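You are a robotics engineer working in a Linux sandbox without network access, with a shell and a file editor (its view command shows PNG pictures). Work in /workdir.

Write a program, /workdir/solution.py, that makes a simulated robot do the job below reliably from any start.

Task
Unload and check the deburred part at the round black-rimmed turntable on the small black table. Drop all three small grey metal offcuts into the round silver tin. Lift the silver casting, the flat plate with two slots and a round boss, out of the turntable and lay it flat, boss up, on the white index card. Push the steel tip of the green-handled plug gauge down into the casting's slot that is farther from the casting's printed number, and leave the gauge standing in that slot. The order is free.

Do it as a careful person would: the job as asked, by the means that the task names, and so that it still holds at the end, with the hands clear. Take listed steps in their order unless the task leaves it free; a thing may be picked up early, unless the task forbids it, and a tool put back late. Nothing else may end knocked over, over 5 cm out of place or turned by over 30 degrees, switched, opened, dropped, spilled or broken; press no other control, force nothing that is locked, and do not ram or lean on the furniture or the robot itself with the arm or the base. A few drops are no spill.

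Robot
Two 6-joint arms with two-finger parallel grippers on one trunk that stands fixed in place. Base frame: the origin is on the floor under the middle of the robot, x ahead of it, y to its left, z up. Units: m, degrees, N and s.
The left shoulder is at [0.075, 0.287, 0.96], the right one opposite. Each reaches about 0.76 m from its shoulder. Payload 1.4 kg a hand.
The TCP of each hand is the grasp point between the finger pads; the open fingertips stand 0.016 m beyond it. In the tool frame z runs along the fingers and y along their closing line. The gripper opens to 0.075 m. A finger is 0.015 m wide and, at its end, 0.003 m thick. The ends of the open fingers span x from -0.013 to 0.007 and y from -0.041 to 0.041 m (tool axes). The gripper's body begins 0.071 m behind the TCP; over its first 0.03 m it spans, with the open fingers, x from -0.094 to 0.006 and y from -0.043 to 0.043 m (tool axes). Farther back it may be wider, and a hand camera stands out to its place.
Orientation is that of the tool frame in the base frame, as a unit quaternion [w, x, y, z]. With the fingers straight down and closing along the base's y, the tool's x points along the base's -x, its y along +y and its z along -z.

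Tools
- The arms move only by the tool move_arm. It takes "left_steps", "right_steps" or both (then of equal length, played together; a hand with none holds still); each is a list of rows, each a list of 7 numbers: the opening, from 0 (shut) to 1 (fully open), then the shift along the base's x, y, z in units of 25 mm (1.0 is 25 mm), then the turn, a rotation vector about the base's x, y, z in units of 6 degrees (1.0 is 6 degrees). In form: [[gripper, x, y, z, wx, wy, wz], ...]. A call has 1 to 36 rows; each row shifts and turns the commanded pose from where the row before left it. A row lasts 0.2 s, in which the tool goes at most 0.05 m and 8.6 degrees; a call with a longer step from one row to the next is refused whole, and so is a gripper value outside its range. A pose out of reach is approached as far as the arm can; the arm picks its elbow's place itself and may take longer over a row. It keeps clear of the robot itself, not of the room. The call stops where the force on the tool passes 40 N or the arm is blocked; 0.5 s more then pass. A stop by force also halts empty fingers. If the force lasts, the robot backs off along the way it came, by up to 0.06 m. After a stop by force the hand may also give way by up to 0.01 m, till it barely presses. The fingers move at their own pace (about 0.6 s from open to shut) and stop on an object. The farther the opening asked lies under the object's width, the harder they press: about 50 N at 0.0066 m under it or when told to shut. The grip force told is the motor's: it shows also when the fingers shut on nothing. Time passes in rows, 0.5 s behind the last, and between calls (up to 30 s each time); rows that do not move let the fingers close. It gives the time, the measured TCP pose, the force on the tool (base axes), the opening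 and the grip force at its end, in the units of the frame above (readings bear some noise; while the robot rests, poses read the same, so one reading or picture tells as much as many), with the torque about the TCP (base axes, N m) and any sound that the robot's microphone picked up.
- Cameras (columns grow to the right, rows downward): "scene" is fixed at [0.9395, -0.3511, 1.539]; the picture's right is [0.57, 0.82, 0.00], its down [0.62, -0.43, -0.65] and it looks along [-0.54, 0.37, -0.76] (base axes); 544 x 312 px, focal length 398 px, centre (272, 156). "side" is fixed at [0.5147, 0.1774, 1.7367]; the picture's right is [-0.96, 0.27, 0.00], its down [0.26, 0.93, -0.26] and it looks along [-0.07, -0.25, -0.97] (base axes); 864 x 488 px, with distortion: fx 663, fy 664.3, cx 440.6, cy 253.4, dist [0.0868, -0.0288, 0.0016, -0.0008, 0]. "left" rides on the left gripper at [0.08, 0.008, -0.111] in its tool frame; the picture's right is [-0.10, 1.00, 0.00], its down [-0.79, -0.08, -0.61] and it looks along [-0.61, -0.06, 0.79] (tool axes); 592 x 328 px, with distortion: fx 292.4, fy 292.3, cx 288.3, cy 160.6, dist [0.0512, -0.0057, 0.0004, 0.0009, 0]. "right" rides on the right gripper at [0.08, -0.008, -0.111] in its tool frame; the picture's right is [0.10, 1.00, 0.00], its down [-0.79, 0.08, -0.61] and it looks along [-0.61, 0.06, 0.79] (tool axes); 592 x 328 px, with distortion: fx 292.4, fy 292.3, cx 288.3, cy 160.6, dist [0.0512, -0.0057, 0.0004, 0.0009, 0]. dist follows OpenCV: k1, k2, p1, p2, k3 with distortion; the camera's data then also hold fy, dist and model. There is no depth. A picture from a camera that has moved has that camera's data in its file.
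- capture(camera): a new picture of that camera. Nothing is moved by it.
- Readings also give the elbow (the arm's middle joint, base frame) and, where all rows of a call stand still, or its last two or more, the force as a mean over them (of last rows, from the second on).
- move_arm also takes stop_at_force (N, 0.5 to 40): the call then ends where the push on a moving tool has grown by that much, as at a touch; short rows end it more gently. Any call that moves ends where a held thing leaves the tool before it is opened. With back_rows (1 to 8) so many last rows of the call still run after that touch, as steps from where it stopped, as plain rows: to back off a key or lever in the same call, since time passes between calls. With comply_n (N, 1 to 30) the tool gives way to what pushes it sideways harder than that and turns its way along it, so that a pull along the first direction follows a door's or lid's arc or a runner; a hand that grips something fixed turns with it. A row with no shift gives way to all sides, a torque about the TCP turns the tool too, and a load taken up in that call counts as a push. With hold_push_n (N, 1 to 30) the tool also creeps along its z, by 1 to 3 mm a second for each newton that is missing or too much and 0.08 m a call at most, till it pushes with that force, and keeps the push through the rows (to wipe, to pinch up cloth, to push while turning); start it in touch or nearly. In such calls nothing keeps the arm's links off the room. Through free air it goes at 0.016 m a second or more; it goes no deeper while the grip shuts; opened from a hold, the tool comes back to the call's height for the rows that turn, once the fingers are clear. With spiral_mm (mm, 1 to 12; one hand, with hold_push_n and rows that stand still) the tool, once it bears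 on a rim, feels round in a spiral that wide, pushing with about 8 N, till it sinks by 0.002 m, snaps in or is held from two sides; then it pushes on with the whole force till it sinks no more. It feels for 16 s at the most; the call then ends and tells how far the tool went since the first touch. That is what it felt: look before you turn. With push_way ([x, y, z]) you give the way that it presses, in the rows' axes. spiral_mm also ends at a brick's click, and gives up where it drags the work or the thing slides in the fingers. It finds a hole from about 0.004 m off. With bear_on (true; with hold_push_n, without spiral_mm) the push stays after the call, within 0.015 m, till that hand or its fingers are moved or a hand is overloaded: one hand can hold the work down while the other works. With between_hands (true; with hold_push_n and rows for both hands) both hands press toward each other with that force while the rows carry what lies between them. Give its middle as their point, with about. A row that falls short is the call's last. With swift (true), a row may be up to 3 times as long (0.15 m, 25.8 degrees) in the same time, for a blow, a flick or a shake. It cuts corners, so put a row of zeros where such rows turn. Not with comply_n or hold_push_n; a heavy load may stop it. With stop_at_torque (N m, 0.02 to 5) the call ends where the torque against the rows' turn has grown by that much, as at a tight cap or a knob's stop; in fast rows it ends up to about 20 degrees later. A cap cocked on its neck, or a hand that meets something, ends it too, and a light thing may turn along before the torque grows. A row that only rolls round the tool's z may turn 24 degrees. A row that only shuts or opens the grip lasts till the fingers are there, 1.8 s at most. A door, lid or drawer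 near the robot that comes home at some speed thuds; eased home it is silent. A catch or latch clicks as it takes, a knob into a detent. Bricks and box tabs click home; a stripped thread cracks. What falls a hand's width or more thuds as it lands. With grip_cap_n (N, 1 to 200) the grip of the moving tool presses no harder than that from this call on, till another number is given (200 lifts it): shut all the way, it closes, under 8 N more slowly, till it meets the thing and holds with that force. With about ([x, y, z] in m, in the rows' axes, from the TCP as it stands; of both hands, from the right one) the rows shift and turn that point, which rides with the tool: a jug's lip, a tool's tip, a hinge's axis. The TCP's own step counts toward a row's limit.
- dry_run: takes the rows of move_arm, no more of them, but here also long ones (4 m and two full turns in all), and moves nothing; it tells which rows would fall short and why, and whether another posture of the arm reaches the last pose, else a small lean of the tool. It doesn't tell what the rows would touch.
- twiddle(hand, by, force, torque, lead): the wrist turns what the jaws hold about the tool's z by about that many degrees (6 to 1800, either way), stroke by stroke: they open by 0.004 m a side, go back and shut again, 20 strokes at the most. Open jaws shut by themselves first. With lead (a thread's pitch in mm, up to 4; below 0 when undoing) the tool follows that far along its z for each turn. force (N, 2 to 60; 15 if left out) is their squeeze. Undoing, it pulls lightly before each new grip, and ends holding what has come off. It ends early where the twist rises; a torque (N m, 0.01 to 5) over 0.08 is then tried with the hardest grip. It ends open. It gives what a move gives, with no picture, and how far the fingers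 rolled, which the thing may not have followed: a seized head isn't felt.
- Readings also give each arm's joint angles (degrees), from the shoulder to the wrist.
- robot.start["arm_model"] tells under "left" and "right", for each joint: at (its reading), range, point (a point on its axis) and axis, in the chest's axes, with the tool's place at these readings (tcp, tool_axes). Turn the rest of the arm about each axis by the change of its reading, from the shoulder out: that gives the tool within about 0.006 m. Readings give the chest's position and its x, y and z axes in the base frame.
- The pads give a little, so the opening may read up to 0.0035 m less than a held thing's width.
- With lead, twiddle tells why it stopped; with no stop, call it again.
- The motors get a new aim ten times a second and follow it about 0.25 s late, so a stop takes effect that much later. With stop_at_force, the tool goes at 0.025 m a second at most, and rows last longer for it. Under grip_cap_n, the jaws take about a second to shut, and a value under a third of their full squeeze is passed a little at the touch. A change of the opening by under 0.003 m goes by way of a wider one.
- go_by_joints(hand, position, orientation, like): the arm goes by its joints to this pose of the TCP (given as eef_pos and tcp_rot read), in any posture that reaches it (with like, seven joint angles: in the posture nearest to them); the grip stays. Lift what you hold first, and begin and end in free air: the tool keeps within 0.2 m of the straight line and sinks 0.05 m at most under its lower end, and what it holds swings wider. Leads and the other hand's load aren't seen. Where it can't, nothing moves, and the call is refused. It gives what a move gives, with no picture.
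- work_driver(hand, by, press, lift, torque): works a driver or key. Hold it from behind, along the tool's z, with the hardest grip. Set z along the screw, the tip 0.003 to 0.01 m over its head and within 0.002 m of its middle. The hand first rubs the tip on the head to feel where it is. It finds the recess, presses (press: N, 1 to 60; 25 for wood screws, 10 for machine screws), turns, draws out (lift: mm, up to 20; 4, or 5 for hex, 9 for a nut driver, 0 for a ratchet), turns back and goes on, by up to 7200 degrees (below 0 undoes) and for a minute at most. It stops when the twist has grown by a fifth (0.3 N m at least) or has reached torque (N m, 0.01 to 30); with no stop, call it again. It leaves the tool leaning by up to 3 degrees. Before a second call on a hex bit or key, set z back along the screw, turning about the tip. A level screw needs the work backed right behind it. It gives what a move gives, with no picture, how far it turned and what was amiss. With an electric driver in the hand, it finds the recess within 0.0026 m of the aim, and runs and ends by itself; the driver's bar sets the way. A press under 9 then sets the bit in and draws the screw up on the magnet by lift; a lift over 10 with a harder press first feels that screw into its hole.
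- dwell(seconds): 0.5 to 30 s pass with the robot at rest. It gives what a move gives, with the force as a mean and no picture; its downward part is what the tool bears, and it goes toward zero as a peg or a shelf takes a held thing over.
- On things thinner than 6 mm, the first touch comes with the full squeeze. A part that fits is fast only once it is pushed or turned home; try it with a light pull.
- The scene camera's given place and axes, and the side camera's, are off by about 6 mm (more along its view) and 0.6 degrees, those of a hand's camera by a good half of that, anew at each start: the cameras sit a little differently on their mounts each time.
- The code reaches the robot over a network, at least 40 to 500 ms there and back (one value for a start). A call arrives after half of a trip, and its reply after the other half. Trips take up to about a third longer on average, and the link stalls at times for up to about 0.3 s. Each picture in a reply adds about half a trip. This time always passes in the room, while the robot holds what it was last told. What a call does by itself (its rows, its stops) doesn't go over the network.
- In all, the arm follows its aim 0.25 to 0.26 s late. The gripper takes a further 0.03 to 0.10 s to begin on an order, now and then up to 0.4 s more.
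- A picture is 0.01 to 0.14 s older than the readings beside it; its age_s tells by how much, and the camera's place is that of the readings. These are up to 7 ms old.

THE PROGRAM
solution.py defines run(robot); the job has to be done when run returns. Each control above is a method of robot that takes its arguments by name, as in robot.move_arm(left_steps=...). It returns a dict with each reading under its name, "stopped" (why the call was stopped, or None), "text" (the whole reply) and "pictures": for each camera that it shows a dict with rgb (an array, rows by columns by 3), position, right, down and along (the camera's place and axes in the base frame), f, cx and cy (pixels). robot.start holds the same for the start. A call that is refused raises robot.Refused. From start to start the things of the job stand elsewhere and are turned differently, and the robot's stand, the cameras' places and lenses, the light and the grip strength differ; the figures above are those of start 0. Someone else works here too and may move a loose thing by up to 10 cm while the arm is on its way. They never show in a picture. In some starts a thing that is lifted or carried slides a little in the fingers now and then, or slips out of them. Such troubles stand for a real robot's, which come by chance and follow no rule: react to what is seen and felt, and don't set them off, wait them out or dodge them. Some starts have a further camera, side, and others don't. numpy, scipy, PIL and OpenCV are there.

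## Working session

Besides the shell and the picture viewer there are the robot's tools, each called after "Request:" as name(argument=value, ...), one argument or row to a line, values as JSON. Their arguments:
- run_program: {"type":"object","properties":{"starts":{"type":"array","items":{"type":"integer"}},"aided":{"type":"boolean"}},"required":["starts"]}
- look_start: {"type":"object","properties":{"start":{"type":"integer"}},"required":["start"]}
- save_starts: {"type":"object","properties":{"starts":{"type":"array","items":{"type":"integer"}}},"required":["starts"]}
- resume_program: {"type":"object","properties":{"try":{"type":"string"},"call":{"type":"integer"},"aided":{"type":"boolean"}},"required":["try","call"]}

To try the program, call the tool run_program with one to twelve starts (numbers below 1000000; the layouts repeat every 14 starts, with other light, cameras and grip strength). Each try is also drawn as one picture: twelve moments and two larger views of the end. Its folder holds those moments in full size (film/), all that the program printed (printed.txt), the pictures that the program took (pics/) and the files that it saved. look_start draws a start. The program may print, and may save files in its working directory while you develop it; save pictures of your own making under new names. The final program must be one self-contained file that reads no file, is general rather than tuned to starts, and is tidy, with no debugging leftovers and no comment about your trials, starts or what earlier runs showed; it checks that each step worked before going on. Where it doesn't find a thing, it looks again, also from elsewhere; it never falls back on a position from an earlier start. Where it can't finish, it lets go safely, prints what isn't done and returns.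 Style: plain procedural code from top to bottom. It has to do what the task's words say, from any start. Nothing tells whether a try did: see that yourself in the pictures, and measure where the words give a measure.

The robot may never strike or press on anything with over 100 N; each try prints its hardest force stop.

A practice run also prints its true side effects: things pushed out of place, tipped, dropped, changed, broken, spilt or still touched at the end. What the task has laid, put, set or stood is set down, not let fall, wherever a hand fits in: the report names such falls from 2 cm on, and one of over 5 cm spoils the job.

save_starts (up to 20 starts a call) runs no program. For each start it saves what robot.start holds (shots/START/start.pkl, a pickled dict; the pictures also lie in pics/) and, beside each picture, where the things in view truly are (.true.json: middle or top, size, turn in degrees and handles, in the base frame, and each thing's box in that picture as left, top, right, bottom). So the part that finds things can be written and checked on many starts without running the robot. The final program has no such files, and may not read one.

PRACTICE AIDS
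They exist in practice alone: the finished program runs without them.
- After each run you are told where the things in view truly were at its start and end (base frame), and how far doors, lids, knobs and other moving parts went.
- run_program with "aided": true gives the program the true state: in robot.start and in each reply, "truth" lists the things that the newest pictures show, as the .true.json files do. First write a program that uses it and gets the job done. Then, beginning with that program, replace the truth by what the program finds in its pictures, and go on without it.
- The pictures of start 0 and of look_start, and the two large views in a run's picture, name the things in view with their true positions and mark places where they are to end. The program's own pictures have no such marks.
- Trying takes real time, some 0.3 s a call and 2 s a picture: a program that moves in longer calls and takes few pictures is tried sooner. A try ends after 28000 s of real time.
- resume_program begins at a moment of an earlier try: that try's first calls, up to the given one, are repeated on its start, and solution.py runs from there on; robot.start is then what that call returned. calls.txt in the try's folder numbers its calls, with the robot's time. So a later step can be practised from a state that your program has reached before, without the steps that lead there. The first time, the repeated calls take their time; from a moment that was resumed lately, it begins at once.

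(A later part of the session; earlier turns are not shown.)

```bash
cd /workdir && cat src/3_motion.py
```

```text
# ---------------------------------------------------------------- the arms' geometry
# Joint angles are in degrees: base, shoulder, elbow, wrist, swing and roll, all zero when stretched upward.

UPPER_ARM, FOREARM, WRIST = 0.264, 0.2522, 0.0739
WRIST_IN_TOOL = np.array([-0.044, 0.0, -0.1664])
JOINT_RANGE = np.array([[-100, -40, 20, -70, -83, -114], [100, 112, 150, 97.5, 83, 114]])
STIFFNESS = np.radians([80, 80, 80, 10, 10, 10])    # N m per degree
FRICTION = np.array([0.25, 0.7, 0.6, 0.3, 0.25, 0.35])


def joints_for(arm, T):
    x, z, wrist = T[:3, 0], T[:3, 2], apply(T, WRIST_IN_TOOL) - arm["base"]
    out = unit(wrist * [1, 1, 0])
    pitch = np.arctan2(z @ out, -z[2])
    level = -np.cos(pitch) * out - np.sin(pitch) * UP
    ahead, above = wrist @ out - 0.02 - WRIST * np.sin(pitch), wrist[2] + WRIST * np.cos(pitch)
    bend = (ahead ** 2 + above ** 2 - UPPER_ARM ** 2 - FOREARM ** 2) / (2 * UPPER_ARM * FOREARM)
    elbow = np.arccos(np.clip(bend, -1, 1))
    shoulder = np.arctan2(ahead, above) - np.arctan2(FOREARM * np.sin(elbow), UPPER_ARM + FOREARM * np.cos(elbow))
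    return np.degrees([np.arctan2(out[1], out[0]), shoulder, elbow, np.pi - pitch - shoulder - elbow,
                       np.arcsin(z[0] * out[1] - z[1] * out[0]), np.arctan2(-T[:3, 1] @ level, x @ level)])


def link_frames(arm, joints):
    """The frame at each joint, and last the tool's."""
    offsets, frames = (arm["base"], (0.02, 0, 0), UP * UPPER_ARM, UP * FOREARM, UP * WRIST, (0, 0, 0)), [np.eye(4)]
    for offset, axis, angle in zip(offsets, "zyyyxz", joints):
        frames.append(frames[-1] @ pose(offset) @ turned(axis, angle))
    return frames[1:] + [frames[-1] @ pose(-WRIST_IN_TOOL)]


def range_left(arm, T):
    """How many degrees the joint nearest to its limit has left at a pose as it would be read."""
    joints = joints_for(arm, T)
    return min((joints - JOINT_RANGE[0]).min(), (JOINT_RANGE[1] - joints).min())


def jacobian(arm, joints, point=(0, 0, 0)):
    """The step of a point in the tool frame for a radian of each joint."""
    frames = np.array(link_frames(arm, joints))
    axes = frames[range(6), :3, [2, 1, 1, 1, 0, 2]]
    return np.c_[np.cross(axes, apply(frames[6], point) - frames[:6, :3, 3]), axes].T


def sag(arm, joints):
    """How far each joint gives way to the load."""
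    return -jacobian(arm, joints, arm["load_point"])[2] * arm["load"] / STIFFNESS


def error_terms(arm, T):
    """How offsets, own weight, load and a shifted frame each move the hand away from a pose as it is read."""
    joints = joints_for(arm, T)
    twists, own = np.radians(jacobian(arm, joints)), -jacobian(arm, joints, (-0.04, 0, -0.1))[2]
    frame = np.eye(6)
    frame[:3, 3:] = np.cross(np.eye(3), T[:3, 3] - [0.55, 0, TABLE_HEIGHT]).T
    return np.c_[twists, twists * own, twists * sag(arm, joints) * STIFFNESS, frame, np.kron(np.eye(2), T[:3, :3])]


ERROR_USUAL = np.r_[0, 0, 0.3, 0.8, 0, 0, 0, 0.5, 1, 1, 1, 0, 0, 0.03, 0.05, 0.3, 0.3, 0, np.zeros(12)]
ERROR_SPREAD = np.r_[0.5, 0.6, 0.8, 1.2, 0.8, 0.8, 0, 1, 1.5, 3, 3, 3, 0, 0.06, 0.1, 0.4, 0.4, 0.4,
                     spread(5, 0.4, 4, 0.3), spread(1, 0.4)]
ERROR_LOCAL = spread(1.2, 0.3)


def nearness(T, poses):
    """One for equal poses, falling to zero as they part."""
    return np.exp(-(((poses - T)[..., :3, :] * [1, 1, 1, 10]) ** 2).sum((-1, -2)))


def hand_error(arm, T):
    """The step from a pose as it is read to where the hand truly is."""
    return error_terms(arm, T) @ arm["errors"] + nearness(T, arm["seen_at"]) @ arm["local_errors"]


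def learn_error(arm, error, covariance):
    """Add a measured error at the present pose and refit the arm's errors as a Gaussian process."""
    arm["samples"].append((arm["read"], error_terms(arm, arm["read"]), error, covariance))
    poses, terms, errors, covariances = (np.array(column) for column in zip(*arm["samples"]))
    terms = np.vstack(terms)
    local = np.kron([nearness(T, poses) for T in poses], np.diag(ERROR_LOCAL ** 2))
    gains = np.linalg.solve(terms * ERROR_SPREAD ** 2 @ terms.T + local + block_diag(*covariances),
                            errors.ravel() - terms @ ERROR_USUAL)
    arm.update(errors=ERROR_USUAL + ERROR_SPREAD ** 2 * (gains @ terms), seen_at=poses,
               local_errors=gains.reshape(-1, 6) * ERROR_LOCAL ** 2)


def true_pose(arm):
    return nudge(arm["read"], hand_error(arm, arm["read"]))


def as_read(arm, T):
    """What the arm reads when the hand truly is at T."""
    return nudge(T, -hand_error(arm, nudge(T, -hand_error(arm, T))))


def reaches(arm, *poses):
    return all(range_left(arm, T) > -8 and range_left(arm, as_read(arm, T)) > 1.5 for T in poses)


def hand_at(T, opening):
    return dict(kind="hand", model=hand_model(round(opening * 1000)), T=T)


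LINKS = [model([], [prism(circle(x, 0, radius, 8), -45, length * 1000 + 40)])
         for x, radius, length in ((0, 55, UPPER_ARM), (-25, 65, FOREARM), (0, 50, WRIST))]
LINK_POINTS = [surface_points(link["solids"], 0.035) for link in LINKS]


def arm_body(arm, T=None):
    """The hand and the links as things, where they are or with the hand at T."""
    T, opening = (true_pose(arm), arm["width"]) if T is None else (T, FULL_OPENING)
    frames = link_frames(arm, joints_for(arm, T))
    return [hand_at(T, opening), *(dict(kind="link", model=link, T=frame) for link, frame in zip(LINKS, frames[1:]))]


def clearance(arm, T, opening, things, load=None, grip=None):
    """The least gap between things and an arm with its hand at T, load included."""
    points = hand_model(round(opening * 1000))["points"]
    if load:
        points = np.r_[points, apply(grip, SURFACES[load["kind"]])]
    gap = depth_outside(apply(T, points), things).min()
    bodies = [thing for thing in things if thing["kind"] in ("hand", "link")]
    if bodies:
        links = [apply(frame, points) for frame, points in zip(link_frames(arm, joints_for(arm, T))[2:], LINK_POINTS[1:])]
        gap = min(gap, depth_outside(np.vstack(links), bodies).min() + 0.012)
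    return gap


# ---------------------------------------------------------------- moving

def take_readings(cell, reply):
    for side, arm in cell["arms"].items():
        w, x, y, z = reply[side + "_tcp_rot"]
        arm.update(read=pose(reply[side + "_eef_pos"], Rotation.from_quat([x, y, z, w]).as_matrix()),
                   width=reply[side + "_gripper_width"], force=np.array(reply[side + "_wrist_force"]))
        if arm["held"]:
            arm["held"]["T"] = true_pose(arm) @ arm["grip"]


def send(cell, arm, aims, **options):
    """Command a series of poses, one a row; tells whether the call ran to its end."""
    for first in range(0, len(aims), 36):
        rows = []
        for aim in aims[first:first + 36]:
            step = step_between(arm["command"], aim)
            rows.append([arm["opening"] / FULL_OPENING, *(step[:3] / 0.025), *(np.degrees(step[3:]) / 6)])
            arm["command"] = aim
        reply = cell["robot"].move_arm(**{arm["side"] + "_steps": np.array(rows).tolist()}, **options)
        take_readings(cell, reply)
        if reply["stopped"] or "out of reach" in reply["text"]:
            joints = joints_for(arm, arm["read"])
            arm["command"] = link_frames(arm, joints - sag(arm, joints))[-1]
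            return False
    return True


def path_length(start, end):
    """The length of a step, with a degree counted as 5 mm."""
    step = step_between(start, end)
    return max(np.linalg.norm(step[:3]), np.degrees(np.linalg.norm(step[3:])) * 0.005)


def straight(start, end, spacing=0.015):
    step, count = step_between(start, end), int(path_length(start, end) / spacing) + 1
    return [nudge(start, step * k / count) for k in range(1, count + 1)]


def follow(cell, arm, path, pace, learn=True):
    """Run along poses as they are read, at most pace a row, leading each joint by its friction."""
    path = [arm["read"], *path]
    joints = np.array([joints_for(arm, T) for T in path])
    marks = np.cumsum([0] + [path_length(a, b) + 1e-9 for a, b in zip(path, path[1:])])
    stops = [marks[-1]]
    while stops[0] > 0:
        stops.insert(0, stops[0] - min(pace, 0.0015 + 1.0 * (marks[-1] - stops[0]), 0.004 + 0.7 * stops[0]))
    before, way = joints[0], np.zeros(6)
    lead, aims = joints_for(arm, arm["command"]) - before + sag(arm, before), []
    for stop in stops[1:]:
        wanted = np.array([np.interp(stop, marks, angles) for angles in joints.T])
        moving = np.abs(wanted - before) > 0.08 * FRICTION
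        way, before = np.where(moving, np.sign(wanted - before), way), np.where(moving, wanted, before)
        lead = np.where(moving, arm["droop"] + way * arm["friction"] * (1 + arm["load"] / 12), lead)
        aim = link_frames(arm, before + lead - sag(arm, before))[-1]
        aims += straight(aims[-1] if aims else arm["command"], aim, 0.042)
    done = send(cell, arm, aims)
    if done and learn:
        short = (before - joints_for(arm, arm["read"])) * np.abs(way)
        friction = np.clip(arm["friction"] + 0.4 * way * short, 0.3 * FRICTION, 2 * FRICTION)
        arm["droop"] = np.clip(arm["droop"] + short - way * (friction - arm["friction"]), -3, 3)
        arm["friction"] = friction
    return done


def settle(cell, arm, goal, within):
    """Close in on a true pose through free air until the readings agree; fails if it stays well off."""
    aim = as_read(arm, goal)

    def miss():
        return np.linalg.norm(step_between(arm["read"], aim) * [1, 1, 1, 0.05, 0.05, 0.05])

    for _ in range(5):
        if miss() < within or not follow(cell, arm, [aim], 0.005):
            break
    return miss() < within + 0.004


def move_straight(cell, arm, goal, pace=0.008, within=None):
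    """Go straight to a true pose; without a tolerance the hand may meet something at the end."""
    done = follow(cell, arm, straight(arm["read"], as_read(arm, goal)), pace, learn=within is not None)
    return done and (within is None or settle(cell, arm, goal, within))


def bear(cell, arm, newtons):
    """Take up or hand over a load's weight, slowly and without moving the hand."""
    joints = joints_for(arm, arm["read"])
    unloaded = joints_for(arm, arm["command"]) + sag(arm, joints)
    arm["load"] = newtons
    send(cell, arm, straight(arm["command"], link_frames(arm, unloaded - sag(arm, joints))[-1], 0.004))


def set_opening(cell, arm, opening, **options):
    if opening != arm["opening"]:
        arm["opening"] = min(opening, FULL_OPENING)
        send(cell, arm, [arm["command"]], **options)


def other_arm(cell, arm):
    return cell["arms"]["left" if arm["side"] == "right" else "right"]


def parking_pose(cell, arm):
    y = one(cell, "table")["T"][1, 3] + 0.13 if arm["side"] == "left" else -0.42
    return pose((0.27, y, 0.98)) @ hand_pose(0, 0)


def obstacles(cell, arm, without=None, parked=False):
    """All that an arm has to keep clear of, the other arm as it stands or parked."""
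    other = other_arm(cell, arm)
    return [*others(cell, arm["held"], without), *cell["room"],
            *arm_body(other, parking_pose(cell, other) if parked else None)]


def air_over_table(cell):
    """The layer in which a thing may turn up that someone has moved."""
    return dict(kind="air", model=MODELS["air"], T=one(cell, "table")["T"])


def routes(arm, start, end):
    """Ways between two poses as they are read: straight ones, then by the joints, ever higher."""
    line = straight(start, end)
    part = np.arange(1, len(line) + 1) / len(line)
    hump = np.clip(np.minimum(part, 1 - part) * 4, 0, 1) ** 0.6
    first, last = joints_for(arm, start), joints_for(arm, end)
    for height in (0, 0.015, 0.03, 0.05, 0.08, 0.12, 0.18):
        if np.abs(first - last).max() < 90:
            yield [raised(T, height * h) for T, h in zip(line, hump)]
        lift = np.array([0, -110 * height, 0, 0, 0, 0])
        yield [link_frames(arm, first + k * (last - first) + h * lift)[-1] for k, h in zip(part, hump)]


def travel(cell, arm, goal, low=False, within=0.003):
    """Take the hand to a true pose by a way that keeps clear of everything; low ways are for loads."""
    things, end = obstacles(cell, arm) + ([] if low else [air_over_table(cell)]), as_read(arm, goal)
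    margin, pace = (0.012, 0.025) if low else (0.018, 0.038)

    def gap(T):
        return clearance(arm, nudge(T, hand_error(arm, T)), arm["width"], things, arm["held"], arm["grip"])

    ends = [(T, gap(T)) for T in (arm["read"], end)]
    least_range = min(0, range_left(arm, arm["read"]))
    best, most = None, -0.004
    for path in routes(arm, arm["read"], end):
        if all(range_left(arm, T) >= least_range for T in path):
            spare = min(gap(T) - min(margin, *(g - 0.002 + 0.2 * distance(T, E) for E, g in ends)) for T in path)
            if spare > most:
                best, most = path, spare
            if spare >= 0:
                break
    return best is not None and follow(cell, arm, best, pace) and settle(cell, arm, goal, within)


def best_option(options, penalty):
    """Of options given as (cost, ...), the least sum of cost and penalty and its option; None if all are barred."""
    best, least = None, np.inf
    for cost, *option in sorted(options, key=lambda option: option[0]):
        if cost >= least:
            break
        total = cost + penalty(*option)
        if total < least:
            best, least = option, total
    return least, best


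def tightness(gap, least, enough):
    """A penalty for a narrow gap."""
    return np.where(gap < least, np.inf, 3 * (np.maximum(enough - gap, 0) / (enough - least)) ** 2)
```

```bash
cd /workdir && cat src/4_look.py
```

```text
# ---------------------------------------------------------------- finding things

ON_TABLE = pose(UP * TABLE_HEIGHT)
SLIDING = spread(4, 6, 0.2, 0.1)
TURNTABLE_HEIGHT = 0.057
RESTS = dict(casting=[(raised(ON_TABLE, TURNTABLE_HEIGHT), range(0, 360, 4)), (raised(ON_TABLE, 0.001), range(0, 360, 4))],
             card=[(ON_TABLE, range(0, 180, 3))],
             tin=[(ON_TABLE, [0])],
             offcut=[(raised(ON_TABLE, 0.004), range(0, 360, 12))])
GAUGE_LYING = raised(ON_TABLE, 0.007) @ turned("y", -90) @ pose(-UP * 0.057)


def middle(thing):
    return apply(thing["T"], UP * 0.0425) if thing["kind"] == "gauge" else thing["T"][:3, 3]


def freedom(thing):
    """How a thing's pose may differ from a guess."""
    return spread(4, 3, 3, 3) if thing["kind"] == "casting" and thing["T"][2, 3] > TABLE_HEIGHT + 0.01 else SLIDING


def gauge_guesses(views, region, things):
    """Poses of the gauge, tip either way, along the greenest patches of the table."""
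    grid = plane_grid(*region, TABLE_HEIGHT + 0.008, 0.002)
    visible = [visible_cells(view, grid, things) for view in views]
    green = sum(sample(view["tone"], project(view, grid))[..., 3] * cells for view, cells in zip(views, visible))
    green, guesses = cv2.GaussianBlur(green / np.maximum(sum(visible), 1), (0, 0), 1.5), []
    for _ in range(2):
        near = np.linalg.norm(grid - grid.reshape(-1, 3)[green.argmax()], axis=2) < 0.06
        points = grid[near & (green > max(green.max() / 2, 0.3))]
        if len(points) > 40:
            centre = points.mean(0)
            yaw = heading(np.linalg.svd(points - centre, full_matrices=False)[2][0])
            guesses += [flat_pose(*centre[:2], 0, yaw + turn) @ GAUGE_LYING for turn in (0, 180)]
        green[near] = 0
    return guesses


def search(cell, kind, views, things):
    """Things of a kind that the views show on the table, best first, each with its support."""
    table = one(cell, "table")
    corners = apply(table["T"], at_height(TABLE_TOP / 1000, 0))
    region, small = (corners.min(0), corners.max(0)), kind == "offcut"
    if kind == "gauge":
        guesses = gauge_guesses(views, region, things)
    else:
        guesses = [T for rest, yaws in RESTS[kind] for T in
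                   scan(views, kind, rest, region, yaws, things, 0.0015 if small else 0.003, 0.015, 10 if small else 3)]
    found = []
    for T in guesses:
        thing = new_thing(kind, T)
        body = apply(T, SURFACES[kind])
        if inside_table(table, middle(thing)) > 0 and (depth_outside(body, things) < -0.002).mean() < 0.05:
            thing["support"] = refine(views, thing, things, freedom(thing), search=not small)[0]
            found.append(thing)
    return sorted(found, key=lambda thing: -thing["support"])


def find_table(views):
    """The table, with the fixed views corrected by it; None if they don't show it."""
    found = []
    for view in views:
        for T in scan([view], "table", ON_TABLE, ((0.1, -0.7), (1.1, 0.6)), range(-44, 45, 2), [], 0.004, 0.04, 3):
            table = new_thing("table", T)
            found.append((refine([view], table, [], spread(6, 1.5, 6, 0.6))[0], table))
    value, table = max(found, key=lambda f: f[0], default=(0, None))
    if value < 0.4:
        return None
    table["T"] = flat_pose(*table["T"][:2, 3], TABLE_HEIGHT, heading(table["T"][:3, 0]))
    free = [(view, view["T"], spread(6, 0.6)) for view in views] + [(table, table["T"], spread(20, 3, 0.1, 0.01))]
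    for view in views:
        register(view, [table], spread(8, 0.8))
    fit(views, [table], free, (2, 1.5, 1.2, 1))
    return table


# ---------------------------------------------------------------- looking

RAILS = 262
LEAST_SUPPORT = dict(casting=0.4, tin=0.35, card=0.5, gauge=0.3, offcut=0.3)
SURVEY_SPOTS = [[("right", -0.12, -0.28), ("right", -0.11, -0.14), ("left", -0.12, 0.03)],
                [("right", -0.05, -0.30), ("right", -0.14, -0.20), ("right", 0.02, -0.12), ("left", -0.15, -0.04),
                 ("left", 0.02, 0.05)]]


def camera_mount(arm, picture):
    """Where a hand's camera truly sits in the tool frame, by the outline of the open fingers."""
    view = make_view(picture)
    view["T"] = np.linalg.inv(arm["read"]) @ view["T"]
    view["pivot"], view["valid"][RAILS:] = view["T"][:3, 3], False
    given = view["T"]
    value, _ = register(view, [dict(model=finger_outline(), T=np.eye(4))], spread(3, 0.35))
    return view["T"] if value > 0.4 else given


def capture(cell, camera):
    return make_view(cell["robot"].capture(camera=camera)["pictures"][camera])


def mask_arms(view, arms):
    for arm in arms:
        for part in arm_body(arm):
            mask_out(view, part)


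def fixed_views(cell):
    views = [dict(capture(cell, name), T=T) for name, T in cell["cameras"].items()]
    for view in views:
        mask_arms(view, cell["arms"].values())
    return views


def hand_view(cell, arm):
    """A picture from a hand's camera; the things in it correct where the hand is taken to be."""
    view, T = capture(cell, arm["side"]), true_pose(arm)
    view.update(T=T @ arm["mount"], pivot=T[:3, 3])
    view["valid"][RAILS:] = False
    mask_out(view, dict(T=T, model=dict(solids=hand_at(T, arm["width"])["model"]["solids"][:4])))
    mask_arms(view, [other_arm(cell, arm)])
    landmarks = [thing for thing in cell["things"] if thing["sure"]]
    expected, rest = view["T"], others(cell, *landmarks)
    for deviations in (spread(2.5, 0.6), spread(7, 2))[len(arm["samples"]) < 2:]:
        view["T"] = expected
        value, count = register(view, landmarks, deviations, rest)
        if value > 0.4 and count > 15:
            information = fit([view], landmarks, [(view, expected, deviations)], (1.2,), rest)
            covariance = np.linalg.inv(information / 4 + np.diag(spread(30, 8) ** -2.0)) + np.diag(spread(0.4, 0.1) ** 2)
            learn_error(arm, step_between(arm["read"], view["T"] @ np.linalg.inv(arm["mount"])), covariance)
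            break
    view["T"] = true_pose(arm) @ arm["mount"]
    if arm["held"]:
        arm["held"]["T"] = true_pose(arm) @ arm["grip"]
    return view


def park(cell, arm):
    """Take a hand back beside the trunk, out of the other's way."""
    goal = parking_pose(cell, arm)
    return distance(true_pose(arm), goal) < 0.04 or travel(cell, arm, goal, within=0.02)


def plan_watch(cell, arm, targets, away, things, turn=0, along=None):
    """A hand pose whose camera sees some points from about that far away, if wished along a heading."""
    centre, options = targets.mean(0), []
    outward = heading(centre - arm["base"])
    for swing, lean, farther, aside in product(range(-75, 76, 15), range(0, 50, 8), (0, 0.03, 0.06, 0.1), (0, -0.4, 0.4)):
        T = hand_pose(outward + swing, lean)
        sight = (T @ arm["mount"])[:3, :3] @ unit(np.array([aside, -0.27, 1]))
        T = pose(centre - (away + farther) * sight - apply(T, arm["mount"][:3, 3])) @ T
        askew = abs(swing - turn) / 60 if along is None else 4 * abs(sight @ turned("z", along)[:3, 1])
        options.append((askew + lean / 40 + farther / 0.05 + 2 * abs(aside), T))

    def penalty(T):
        if not reaches(arm, T):
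            return np.inf
        narrow = tightness(clearance(arm, T, FULL_OPENING, things + [air_over_table(cell)]), 0.015, 0.035)
        return narrow if narrow == np.inf else narrow + 6 * hidden(targets, apply(T, arm["mount"][:3, 3]), things).mean()

    return best_option(options, penalty)[1]


def watch(cell, arm, targets, away, avoid=(), **wishes):
    """Point a free hand's camera at some points, clear of further things to avoid."""
    plan = plan_watch(cell, arm, targets, away, obstacles(cell, arm) + list(avoid), **wishes)
    set_opening(cell, arm, FULL_OPENING)
    return plan is not None and travel(cell, arm, *plan, within=0.02)


def find_again(cell, kind, views, left_out=()):
    """Search the table for a thing of a kind and enter it; what isn't found is no longer sure."""
    thing = one(cell, kind)
    unsure = [other for other in cell["things"] if not other["sure"] and other["kind"] == "offcut"]
    found = search(cell, kind, views, others(cell, thing, *unsure, *left_out))
    seen = bool(found) and found[0]["support"] > LEAST_SUPPORT[kind]
    if seen and thing:
        thing["T"] = found[0]["T"]
    elif seen:
        thing = found[0]
        cell["things"].append(thing)
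    if thing:
        thing["sure"] = seen
    return seen


def find_offcuts(cell, views):
    """Enter the offcuts that lie on the table, as many as are not yet in the tin."""
    cell["things"] = others(cell, *[thing for thing in all_of(cell, "offcut") if not is_held(cell, thing)])
    for thing in search(cell, "offcut", views, cell["things"]):
        taken = cell["empty spots"] + [other["T"] for other in all_of(cell, "offcut")]
        if (len(all_of(cell, "offcut")) < cell["offcuts left"] and thing["support"] > LEAST_SUPPORT["offcut"]
                and all(distance(thing["T"], T) > 0.012 for T in taken)):
            cell["things"].append(thing)


def is_held(cell, thing):
    return any(arm["held"] is thing for arm in cell["arms"].values())


def survey(cell):
    """Look the table over with the free hands and the fixed cameras, each time from other places."""
    views, table, number = [], one(cell, "table"), cell["surveys"]
    cell["surveys"] += 1
    for side, x, y in SURVEY_SPOTS[number % 2]:
        arm, spot = cell["arms"][side], apply(table["T"], [(x, y, 0.01)])
        if not arm["held"]:
            park(cell, other_arm(cell, arm))
            if watch(cell, arm, spot, 0.24, turn=(0, 30, -30)[number % 3]):
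                views.append(hand_view(cell, arm))
    views += fixed_views(cell)
    for kind in ("casting", "tin", "card", "gauge"):
        thing = one(cell, kind)
        if thing and is_held(cell, thing):
            continue
        if thing and refine(views, thing, others(cell, thing), freedom(thing))[0] > LEAST_SUPPORT[kind]:
            thing["sure"] = True
        else:
            find_again(cell, kind, views)
    find_offcuts(cell, views)


def is_missing(cell, thing, views):
    """Whether the views should show a thing but don't."""
    rest = others(cell, thing)
    value, count = support(views, [thing], rest)
    if count < (20 if thing["kind"] == "offcut" else 30) or value > LEAST_SUPPORT[thing["kind"]]:
        return False
    return refine(views, dict(thing), rest, freedom(thing))[0] < LEAST_SUPPORT[thing["kind"]]


def all_in_place(cell, views):
    """Check the loose things against new views and find those again that were moved."""
    missing = [thing for thing in cell["things"]
               if thing["sure"] and thing["kind"] != "table" and is_missing(cell, thing, views)]
    before = [thing["T"] for thing in missing]
    for thing in missing:
        if thing["kind"] != "offcut":
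            find_again(cell, thing["kind"], views)
            continue
        found = search(cell, "offcut", views, others(cell, thing))
        found = [other for other in found if distance(other["T"], thing["T"]) < 0.13]
        if found and found[0]["support"] > LEAST_SUPPORT["offcut"]:
            thing["T"] = found[0]["T"]
        else:
            thing["sure"] = False
    return all(thing["sure"] and distance(thing["T"], T) < 0.005 for thing, T in zip(missing, before))
```

```bash
cd /workdir && cat src/5_job.py
```

```text
# ---------------------------------------------------------------- picking up and letting go

HOVER = 0.06


def backed_off(T, height):
    """A hand pose drawn back to a height above itself, halfway between upward and along the fingers."""
    way = UP - T[:3, 2]
    return pose(way / way[2] * height) @ T


def just_above_table(T, opening, gap):
    """A hand pose shifted up or down till its fingertips are that far from the table."""
    tips = [(x, y * (opening / 2 + 0.003), 0.016) for x in (-0.007, 0.007) for y in (-1, 1)]
    return raised(T, TABLE_HEIGHT + gap - apply(T, tips)[:, 2].min())


def low_obstacles(cell, arm, without):
    """Obstacles for planning work right on the table's top, with the other arm parked."""
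    table, *things = obstacles(cell, arm, without, parked=True)
    top, *fixtures = table["model"]["solids"]
    return [dict(table, model=dict(solids=[top]), T=raised(table["T"], -0.007)), dict(table, model=dict(solids=fixtures)), *things]


def grasp_penalty(cell, arm, T, opening, things, height=HOVER):
    """Bars a hand pose that can't be reached, and counts narrow gaps and earlier failures against it."""
    if not reaches(arm, T, backed_off(T, height)):
        return np.inf
    penalty = 0
    for h in (0, 0.02, 0.04):
        penalty = max(penalty, tightness(clearance(arm, backed_off(T, h), opening, things), 0.002, 0.008))
        if penalty == np.inf:
            break
    return penalty + (max(12 - range_left(arm, T), 0) / 8) ** 2 + 2 * (nearness(T, cell["failed grasps"]) ** 10).sum()


def withdraw(cell, arm, height=HOVER):
    move_straight(cell, arm, backed_off(true_pose(arm), height), 0.012)


def approach(cell, arm, thing, grasp, opening, height):
    """Bring the open fingers round a thing, looking on the way; fails if anything is not as expected."""
    relative = np.linalg.inv(thing["T"]) @ grasp
    if not travel(cell, arm, backed_off(grasp, height), within=0.006):
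        return False
    views = [hand_view(cell, arm), *fixed_views(cell)]
    if not all_in_place(cell, views):
        return False
    refine(views[:1], thing, others(cell, thing), freedom(thing) / 2)
    set_opening(cell, arm, opening)
    if move_straight(cell, arm, backed_off(thing["T"] @ relative, 0.02), 0.012, within=0.004):
        views = [hand_view(cell, arm)]
        if not is_missing(cell, thing, views):
            refine(views, thing, others(cell, thing), freedom(thing) / 2)
            if move_straight(cell, arm, thing["T"] @ relative, within=0.0015):
                return True
    withdraw(cell, arm, 0.04)
    return False


def take(cell, arm, thing, grasp, opening, height=HOVER):
    """Grip a thing; tells whether the fingers hold something of its width."""
    if approach(cell, arm, thing, grasp, opening, height):
        set_opening(cell, arm, 0)
        thing["sure"] = False
        least, most = GRIP_WIDTHS[thing["kind"]]
        if least < arm["width"] < most:
            arm.update(held=thing, grip=np.linalg.inv(true_pose(arm)) @ thing["T"], held_width=arm["width"])
            return True
        set_opening(cell, arm, opening)
        withdraw(cell, arm, height)
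    cell["failed grasps"] = np.r_[cell["failed grasps"], [grasp]]
    return False


GRIP_WIDTHS = dict(offcut=(0.004, 0.025), casting=(0.03, 0.045), gauge=(0.008, 0.02))


def still_holds(cell, arm):
    if arm["held"] and arm["width"] < arm["held_width"] / 2:
        arm["held"] = None
        bear(cell, arm, 0)
    return arm["held"] is not None


def measure_load(cell, arm, views, deviations):
    """Find how the held thing sits in the hand now; tells whether it was seen."""
    thing = arm["held"]
    seen = refine(views, thing, others(cell, thing), deviations)[0] > LEAST_SUPPORT[thing["kind"]]
    if seen:
        arm["grip"] = np.linalg.inv(true_pose(arm)) @ thing["T"]
    thing["T"] = true_pose(arm) @ arm["grip"]
    return seen


def let_go(cell, arm, opening):
    bear(cell, arm, 0)
    arm["held"] = None
    set_opening(cell, arm, opening)


def all_views(cell):
    return [*(hand_view(cell, arm) for arm in cell["arms"].values()), *fixed_views(cell)]


# ---------------------------------------------------------------- offcuts

def plan_offcut_grasp(cell, offcut):
    """The arm, hand pose and opening with which to take an offcut across its width."""
    yaw, centre, options = heading(offcut["T"][:3, 0]), offcut["T"][:3, 3], []
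    things = {side: low_obstacles(cell, arm, offcut) for side, arm in cell["arms"].items()}
    for arm, flip, skew, lean, side, opening in product(cell["arms"].values(), (0, 180), (0, -12, 12, -24, 24),
                                                        range(-32, 49, 8), (0, -6, 6, -12, 12, -20, 20), (0.034, 0.026)):
        T = turned("z", yaw + flip + skew) @ turned("x", side) @ hand_pose(0, lean)
        if joints_for(arm, pose(centre) @ T)[2] > 0:
            T = just_above_table(pose(centre - 0.012 * T[:3, 2]) @ T, opening, 0.0015)
            cost = (skew / 15) ** 2 + (lean / 25) ** 2 + (side / 10) ** 2 + (0.034 - opening) / 0.01
            options.append((cost + np.linalg.norm(centre - arm["base"]) / 0.1, arm, T, opening))
    return best_option(options, lambda arm, T, opening: grasp_penalty(cell, arm, T, opening, things[arm["side"]]))[1]


def plan_drop(cell, arm):
    """The hand pose in which to let go of an offcut, as deep in the tin as is safe."""
    tin, things, options = one(cell, "tin"), obstacles(cell, arm), []
    outward = heading(tin["T"][:3, 3] - arm["base"])
    for swing, lean, back, height in product((0, -25, 25, -50, 50), range(0, 49, 8), (-0.01, 0, 0.01, 0.018),
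                                             (0.02, 0.03, 0.045, 0.06)):
        T = hand_pose(outward + swing, lean)
        spot = tin["T"][:3, 3] + UP * height - back * turned("z", outward + swing)[:3, 0]
        cost = abs(swing) / 100 + abs(lean - 16) / 50 + abs(back) / 0.03 + height / 0.012
        options.append((cost, pose(spot - apply(T, arm["grip"][:3, 3])) @ T, 0.07 - height))

    def penalty(T, rise):
        if not reaches(arm, T, raised(T, rise)):
            return np.inf
        return tightness(clearance(arm, T, arm["width"] + 0.012, things), 0.004, 0.012)

    return best_option(options, penalty)[1]


def drop_in_tin(cell, arm):
    """Carry the held offcut over the tin, make sure of the tin, and let go inside it."""
    tin = one(cell, "tin")
    for _ in range(4):
        if not tin["sure"]:
            survey(cell)
        plan = plan_drop(cell, arm)
        if not plan or not travel(cell, arm, raised(*plan), within=0.006) or not still_holds(cell, arm):
            return False
        goal, view = np.linalg.inv(tin["T"]) @ plan[0], hand_view(cell, arm)
        if is_missing(cell, tin, [view]):
            find_again(cell, "tin", [view, *fixed_views(cell)])
        else:
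            refine([view], tin, others(cell, tin), spread(3, 0.01, 0.2), search=False)
            move_straight(cell, arm, tin["T"] @ goal, within=0.004)
            cell["things"] = others(cell, arm["held"])
            let_go(cell, arm, arm["held_width"] + 0.012)
            move_straight(cell, arm, raised(tin["T"] @ goal, plan[1]), 0.012)
            return True
    return False


def clear_offcuts(cell):
    for _ in range(12):
        if not cell["offcuts left"]:
            return
        offcuts = [thing for thing in all_of(cell, "offcut") if thing["sure"]]
        if not offcuts:
            survey(cell)
            continue
        offcut = max(offcuts, key=lambda thing: thing["T"][1, 3])
        plan = plan_offcut_grasp(cell, offcut)
        if plan is None:
            offcut["sure"] = False
            continue
        arm, grasp, opening = plan
        park(cell, other_arm(cell, arm))
        if take(cell, arm, offcut, grasp, opening):
            withdraw(cell, arm)
            if still_holds(cell, arm) and drop_in_tin(cell, arm):
                cell["offcuts left"] -= 1


# ---------------------------------------------------------------- casting

CASTING_WEIGHT = 6.3
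CASTING_OPENING = 0.06
CARRY_HEIGHT = 0.075


def casting_places(cell):
    """For each yaw, where the casting lies most nearly on the card's middle and clear of its neighbours."""
    card, things = one(cell, "card"), low_obstacles(cell, cell["arms"]["left"], one(cell, "casting"))[1:]
    centre, size = card["T"][:3, 3], 0.002
    grid = plane_grid(centre - 0.16, centre + 0.16, TABLE_HEIGHT, size)
    gaps = np.min([depth_outside(grid.reshape(-1, 3) + UP * z, things, 0.02) for z in (0.004, 0.02, 0.048)], 0)
    spots = apply(card["T"], plane_grid((-0.046, -0.034), (0.047, 0.035), 0.002, size).reshape(-1, 3))
    off_centre = np.linalg.norm(apply(np.linalg.inv(card["T"]), spots)[:, :2] / [0.014, 0.010], axis=1)
    plate, places = SURFACES["casting"][SURFACES["casting"][:, 2] < 0.001], []
    for yaw in range(-180, 180, 5):
        i, j = ((spots[:, None, :2] + apply(turned("z", yaw), plate)[:, :2] - grid[0, 0, :2]) / size).round().astype(int).T
        costs = off_centre ** 1.5 + tightness(gaps.reshape(grid.shape[:2])[i, j].min(0), 0.002, 0.007)
        places.append((costs.min(), flat_pose(*spots[costs.argmin()], yaw)))
    return places


def plan_casting_place(arm, grip, places, things):
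    """The cost and the hand pose of the best place for the casting, held as given."""
    def penalty(T):
        if not reaches(arm, T, raised(T, CARRY_HEIGHT)):
            return np.inf
        return tightness(clearance(arm, T, CASTING_OPENING, things), 0.004, 0.012)

    options = [(cost + (pivot / 6) ** 2, place @ np.linalg.inv(grip) @ turned("y", pivot))
               for cost, place in places for pivot in (0, -8, 8, -16, 16, -28, 28)]
    return best_option([(cost + (joints_for(arm, T)[5] / 90) ** 2, T) for cost, T in options], penalty)


def plan_casting_grasp(cell, places):
    """The arm and the grasp round the boss that can both lift the casting and lay it on the card.

    The fingers close along the casting's length, so that its weight can't swing it between the pads.
    """
    casting, options = one(cell, "casting"), []
    things = {side: low_obstacles(cell, arm, casting) for side, arm in cell["arms"].items()}
    for arm, side, skew, lean in product(cell["arms"].values(), (-90, 90), (0, -6, 6, -12, 12), range(10, 71, 5)):
        T = casting["T"] @ pose(BOSS + UP * 0.005) @ hand_pose(side + skew, lean)
        options.append(((skew / 3) ** 2 + ((lean - 45) / 25) ** 2, arm, T))
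    least = min(cost for cost, _ in places)

    def penalty(arm, T):
        if not reaches(arm, raised(T, 0.035)):
            return np.inf
        narrow = grasp_penalty(cell, arm, T, CASTING_OPENING, things[arm["side"]], 0.04)
        if narrow < np.inf:
            narrow += plan_casting_place(arm, np.linalg.inv(T) @ casting["T"], places, things[arm["side"]])[0] - least
        return narrow

    return best_option(options, penalty)[1]


def watch_card(cell, arm, grasp, places):
    """Set the other hand to watch the card, clear of the arm that will bring the casting."""
    casting = one(cell, "casting")
    grip = np.linalg.inv(grasp) @ casting["T"]
    T, = plan_casting_place(arm, grip, places, low_obstacles(cell, arm, casting))[1]
    avoid = [part for hand in (T, raised(T, CARRY_HEIGHT), raised(grasp, 0.035))
             for part in (*arm_body(arm, hand), dict(casting, T=hand @ grip))]
    corners = apply(T @ grip, at_height(rectangle(0, 0, 0.14, 0.08), PLATE + 0.002))
    if not watch(cell, other_arm(cell, arm), corners, 0.3, avoid):
        park(cell, other_arm(cell, arm))


def set_down_casting(cell, arm, places):
    """Carry the casting over the card, check it and its neighbours, and lower it till it rests."""
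    for height in (CARRY_HEIGHT, CARRY_HEIGHT, CARRY_HEIGHT, CARRY_HEIGHT):
        plan = plan_casting_place(arm, arm["grip"], places, low_obstacles(cell, arm, None))[1]
        if not plan or not travel(cell, arm, raised(*plan, height), low=True, within=0.008) or not still_holds(cell, arm):
            return False
        views = all_views(cell)
        measure_load(cell, arm, views, spread(3, 4))
        if all_in_place(cell, views):
            break
        places = casting_places(cell)
    plan = plan_casting_place(arm, arm["grip"], places, low_obstacles(cell, arm, None))[1]
    if not plan:
        return False
    place = plan[0] @ arm["grip"]
    move_straight(cell, arm, raised(*plan, 0.015), 0.01, within=0.003)
    measure_load(cell, arm, all_views(cell), spread(3, 3))
    move_straight(cell, arm, raised(place @ np.linalg.inv(arm["grip"]), 0.005), 0.005, within=0.002)
    move_straight(cell, arm, raised(place @ np.linalg.inv(arm["grip"]), -0.002), 0.003)
    return still_holds(cell, arm)


def casting_is_placed(cell):
    casting, card = one(cell, "casting"), one(cell, "card")
    x, y, z = np.abs(apply(np.linalg.inv(card["T"]), middle(casting)))
    return casting["sure"] and tilt(casting["T"]) < 2.5 and x < 0.05 and y < 0.036 and z < 0.006


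def place_casting(cell):
    casting = one(cell, "casting")
    for _ in range(4):
        if not casting["sure"]:
            survey(cell)
        if casting_is_placed(cell):
            return
        places = casting_places(cell)
        plan = plan_casting_grasp(cell, places)
        if plan is None:
            return
        arm, grasp = plan
        park(cell, arm)
        watch_card(cell, arm, grasp, places)
        if not take(cell, arm, casting, grasp, CASTING_OPENING, 0.04):
            continue
        start, arm["load_point"] = true_pose(arm), apply(arm["grip"], (0.006, 0, 0.01))
        bear(cell, arm, CASTING_WEIGHT)
        move_straight(cell, arm, raised(start, 0.035), 0.005, within=0.005)
        if still_holds(cell, arm):
            measure_load(cell, arm, [hand_view(cell, arm), *fixed_views(cell)], spread(3, 5))
            set_down_casting(cell, arm, places)
        let_go(cell, arm, CASTING_OPENING)
        withdraw(cell, arm, 0.045)
        casting["sure"] = refine(all_views(cell), casting, others(cell, casting), spread(4, 3, 2, 2))[0] > LEAST_SUPPORT["casting"]


# ---------------------------------------------------------------- gauge

GAUGE_OPENING = 0.036


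def gauge_grip(facing, lean, from_tip):
    """Where the lying gauge is in the tool frame when it is taken across its handle."""
    T = hand_pose(facing, lean)
    T = just_above_table(pose(apply(GAUGE_LYING, UP * from_tip) - 0.011 * T[:3, 2]) @ T, GAUGE_OPENING, 0.0007)
    return np.linalg.inv(T) @ GAUGE_LYING


def slot_bottom(cell):
    """The middle of the slot that is farther from the number, on the card."""
    return one(cell, "casting")["T"] @ pose(SLOT * [1, -cell["number side"], 0])


def plan_insertion(cell, arm, grip, things):
    """The cost and the hand pose that best stands the gauge, held as given, in its slot."""
    def penalty(T):
        if not reaches(arm, T, raised(T, 0.04), backed_off(T, 0.03)):
            return np.inf
        return tightness(clearance(arm, T, GAUGE_OPENING, things), 0.005, 0.015)

    poses = [pose(slot_bottom(cell)[:3, 3]) @ turned("z", yaw) @ np.linalg.inv(grip) for yaw in range(0, 360, 6)]
    return best_option([((joints_for(arm, T)[4] / 25) ** 2 + (joints_for(arm, T)[5] / 60) ** 2, T) for T in poses], penalty)


def standing_grips(cell):
    """The grips from which the gauge can be stood in its slot, each with its cost and its arm."""
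    options = []
    for arm in cell["arms"].values():
        things = low_obstacles(cell, arm, one(cell, "gauge"))
        for facing, lean in [(180, lean) for lean in range(-45, -14, 5)] + [(0, 45), (0, 55)]:
            grip = gauge_grip(facing, lean, 0.071)
            cost = plan_insertion(cell, arm, grip, things)[0] + ((abs(lean) - 35) / 15) ** 2
            if cost < np.inf:
                options.append((cost, arm, grip))
    return options


def plan_gauge_grasp(cell, lying, grips, things):
    """The cost, the arm and the best of some grips for the gauge as it lies."""
    return best_option(grips, lambda arm, grip: grasp_penalty(cell, arm, lying @ np.linalg.inv(grip), GAUGE_OPENING,
                                                              things[arm["side"]], 0.04))


def plan_gauge_turn(cell, grips, things):
    """An arm, a grip and a new place for the gauge, from which it can be taken in a standing grip."""
    gauge, table = one(cell, "gauge"), one(cell, "table")
    turning = [((lean / 25) ** 2 + abs(from_tip - 0.05) / 0.03, arm, gauge_grip(facing, lean, from_tip)) for arm, facing, lean, from_tip
               in product(cell["arms"].values(), (0, 180), range(-24, 49, 12), (0.042, 0.055, 0.07))]
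    turning = [(cost + grasp_penalty(cell, arm, gauge["T"] @ np.linalg.inv(grip), GAUGE_OPENING, things[arm["side"]], 0.04), arm, grip)
               for cost, arm, grip in turning]
    options = []
    for spot, yaw in product(plane_grid(middle(gauge) - 0.2, middle(gauge) + 0.2, 0, 0.015).reshape(-1, 3), range(0, 360, 15)):
        lying = flat_pose(*spot, yaw) @ GAUGE_LYING
        margin = inside_table(table, apply(lying, [UP * 0, UP * 0.085])).min()
        if margin > 0.004:
            options.append((np.linalg.norm(spot[:2] - middle(gauge)[:2]) / 0.05 + max(0.012 - margin, 0) / 0.008, lying))
    least = min(cost for cost, _, _ in grips)
    grips = [option for option in grips if option[0] < least + 1.2]

    def penalty(lying):
        if not any(range_left(arm, lying @ np.linalg.inv(grip)) > 2 for _, arm, grip in grips):
            return np.inf
        narrow = tightness(depth_outside(apply(lying, SURFACES["gauge"]), things["left"][1:]).min(), 0.005, 0.015)
        if narrow < np.inf:
            narrow += plan_gauge_grasp(cell, lying, grips, things)[0] - least
        if narrow < np.inf:
            narrow += plan_gauge_grasp(cell, lying, turning, things)[0]
        return narrow

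    plan = best_option(options, penalty)[1]
    return plan and (*plan_gauge_grasp(cell, *plan, turning, things)[1], *plan)


def turn_gauge(cell, arm, grip, lying):
    """Lay the gauge down in a new place, keeping it low over the table."""
    gauge = one(cell, "gauge")
    park(cell, other_arm(cell, arm))
    if not take(cell, arm, gauge, gauge["T"] @ np.linalg.inv(grip), GAUGE_OPENING, 0.04):
        return
    start = true_pose(arm)
    move_straight(cell, arm, raised(start, 0.02), within=0.005)
    goal = lying @ np.linalg.inv(arm["grip"])
    if not travel(cell, arm, raised(goal, 0.02), low=True):
        goal = start
    hand_view(cell, arm)
    if still_holds(cell, arm):
        move_straight(cell, arm, goal, 0.005, within=0.0015)
    let_go(cell, arm, GAUGE_OPENING)
    withdraw(cell, arm, 0.04)
    gauge["T"] = lying
    gauge["sure"] = refine([hand_view(cell, arm)], gauge, others(cell, gauge), SLIDING)[0] > LEAST_SUPPORT["gauge"]


def watch_slot(cell, arm, grip):
    """Set the other hand to look along the slot, clear of the arm that will bring the gauge."""
    T, = plan_insertion(cell, arm, grip, low_obstacles(cell, arm, one(cell, "gauge")))[1]
    avoid = [part for hand in (T, raised(T, 0.04), backed_off(T, 0.03)) for part in arm_body(arm, hand)]
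    targets = apply(slot_bottom(cell), [(x, 0, z) for x in (-0.02, 0, 0.02) for z in (0.017, 0.035, 0.055)])
    if not watch(cell, other_arm(cell, arm), targets, 0.2, avoid, along=heading(slot_bottom(cell)[:3, 0])):
        park(cell, other_arm(cell, arm))


def measure_gauge(cell, arm):
    """Find the held gauge against the casting itself, in both hands' views and the fixed ones."""
    casting, views = one(cell, "casting"), all_views(cell)
    for view in views[:2]:
        fit([view], [casting], [(view, view["T"], spread(1, 0.2))], (1.5, 1), others(cell, casting))
    return measure_load(cell, arm, views, spread(2, 2)) and not is_missing(cell, casting, views)


def tip_in_slot(cell):
    """The end of the gauge's tip, measured from the bottom of its slot."""
    return apply(np.linalg.inv(slot_bottom(cell)), one(cell, "gauge")["T"][:3, 3])


def hand_for_tip(cell, arm, tip):
    """The hand pose that holds the gauge upright with its tip at a place measured from the slot's bottom."""
    gauge = one(cell, "gauge")["T"]
    axis = np.cross(gauge[:3, 2], UP)
    step = np.r_[apply(slot_bottom(cell), tip) - gauge[:3, 3], unit(axis) * np.radians(tilt(gauge))]
    return nudge(true_pose(arm), step, gauge[:3, 3])


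def insert_gauge(cell, arm):
    """Line the held gauge up over the slot and push it home; tells whether it stands on the bottom."""
    plan = plan_insertion(cell, arm, arm["grip"], low_obstacles(cell, arm, None))[1]
    if not plan or not travel(cell, arm, raised(*plan, PLATE + 0.02), low=True):
        return False
    for height in (0.008, 0.003):
        if not still_holds(cell, arm) or not measure_gauge(cell, arm):
            return False
        move_straight(cell, arm, hand_for_tip(cell, arm, UP * (PLATE + height)), 0.004, within=0.0008)
    measure_gauge(cell, arm)
    for across in (0, 0.002, -0.002, 0.004, -0.004, 0.006, -0.006):
        move_straight(cell, arm, hand_for_tip(cell, arm, (0, across, PLATE - 0.007)), 0.001)
        P('tip', tip_in_slot(cell) * 1e3, 'tilt %.1f' % tilt(arm["held"]["T"]), vs_truth(arm["held"]))
        if tip_in_slot(cell)[2] < PLATE - 0.004:
            break
    for depth in (0.004, -0.006, -0.001):
        move_straight(cell, arm, hand_for_tip(cell, arm, tip_in_slot(cell) * [1, 1, 0] + UP * depth), 0.002)
        measure_gauge(cell, arm)
        P('tip', tip_in_slot(cell) * 1e3, 'tilt %.1f' % tilt(arm["held"]["T"]), vs_truth(arm["held"]))
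    return tip_in_slot(cell)[2] < 0.004


def gauge_is_standing(cell):
    gauge, (along, across, height) = one(cell, "gauge"), np.abs(tip_in_slot(cell))
    return gauge["sure"] and tilt(gauge["T"]) < 10 and along < 0.025 and across < 0.005 and height < 0.006


def stand_gauge(cell):
    gauge = one(cell, "gauge")
    for _ in range(2):
        if not gauge["sure"]:
            survey(cell)
        if gauge_is_standing(cell):
            return
        grips = standing_grips(cell)
        things = {side: low_obstacles(cell, arm, gauge) for side, arm in cell["arms"].items()}
        cost, plan = plan_gauge_grasp(cell, gauge["T"], grips, things)
        if cost > 5:
            turn_gauge(cell, *plan_gauge_turn(cell, grips, things))
            continue
        arm, grip = plan
        watch_slot(cell, arm, grip)
        if not take(cell, arm, gauge, gauge["T"] @ np.linalg.inv(grip), GAUGE_OPENING, 0.04):
            continue
        move_straight(cell, arm, raised(true_pose(arm), 0.03), within=0.005)
        measure_load(cell, arm, [hand_view(cell, arm)], spread(1.5, 2))
        insert_gauge(cell, arm)
        let_go(cell, arm, GAUGE_OPENING)
        withdraw(cell, arm, 0.03)
        gauge["sure"] = refine(all_views(cell), gauge, others(cell, gauge), spread(2, 4))[0] > LEAST_SUPPORT["gauge"]


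# ---------------------------------------------------------------- the job

def room(table):
    """Further things to keep clear of: the trunk's beam, the bench to the left, the pins round the turntable."""
    return [dict(kind="room", model=model([], [prism(*block)]), T=T) for block, T in (
        ((rectangle(30, 0, 280, 900), 0, 870), np.eye(4)),
        ((rectangle(0, 550, 2000, 500), -700, 700), table["T"]),
        ((circle(0, 0, 97), 0, 58), table["T"]))]


def set_up(robot):
    """The state of the work: both arms, the fixed cameras and the things found."""
    start = robot.start
    cell = {"robot": robot, "arms": {}, "things": [], "room": [], "cameras": {}, "number side": 1,
            "surveys": 0, "offcuts left": 3, "empty spots": [], "failed grasps": np.zeros((0, 4, 4))}
    for side, y in (("left", 0.3), ("right", -0.3)):
        cell["arms"][side] = dict(side=side, base=np.array(start["chest position"]) + [0.06, y, 0], opening=FULL_OPENING,
                                  held=None, grip=None, load=0, load_point=np.zeros(3), droop=np.zeros(6), friction=FRICTION, samples=[],
                                  errors=ERROR_USUAL, seen_at=np.zeros((0, 4, 4)), local_errors=np.zeros((0, 6)))
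    take_readings(cell, start)
    for side, arm in cell["arms"].items():
        arm.update(command=arm["read"], mount=camera_mount(arm, start["pictures"][side]))
    views = {name: make_view(start["pictures"][name]) for name in ("scene", "side") if name in start["pictures"]}
    for view in views.values():
        mask_arms(view, cell["arms"].values())
    table = find_table(list(views.values()))
    cell["things"].append(table)
    cell["cameras"] = {name: view["T"] for name, view in views.items()}
    cell["room"] = room(table)
    for kind in ("casting", "tin", "card", "gauge"):
        find_again(cell, kind, list(views.values()))
    for thing in all_of(cell, "casting"):
        thing["sure"] = False
    return cell


def run(robot):
    cell = set_up(robot)
    survey(cell)
    clear_offcuts(cell)
    place_casting(cell)
    stand_gauge(cell)
    for arm in cell["arms"].values():
        park(cell, arm)
```

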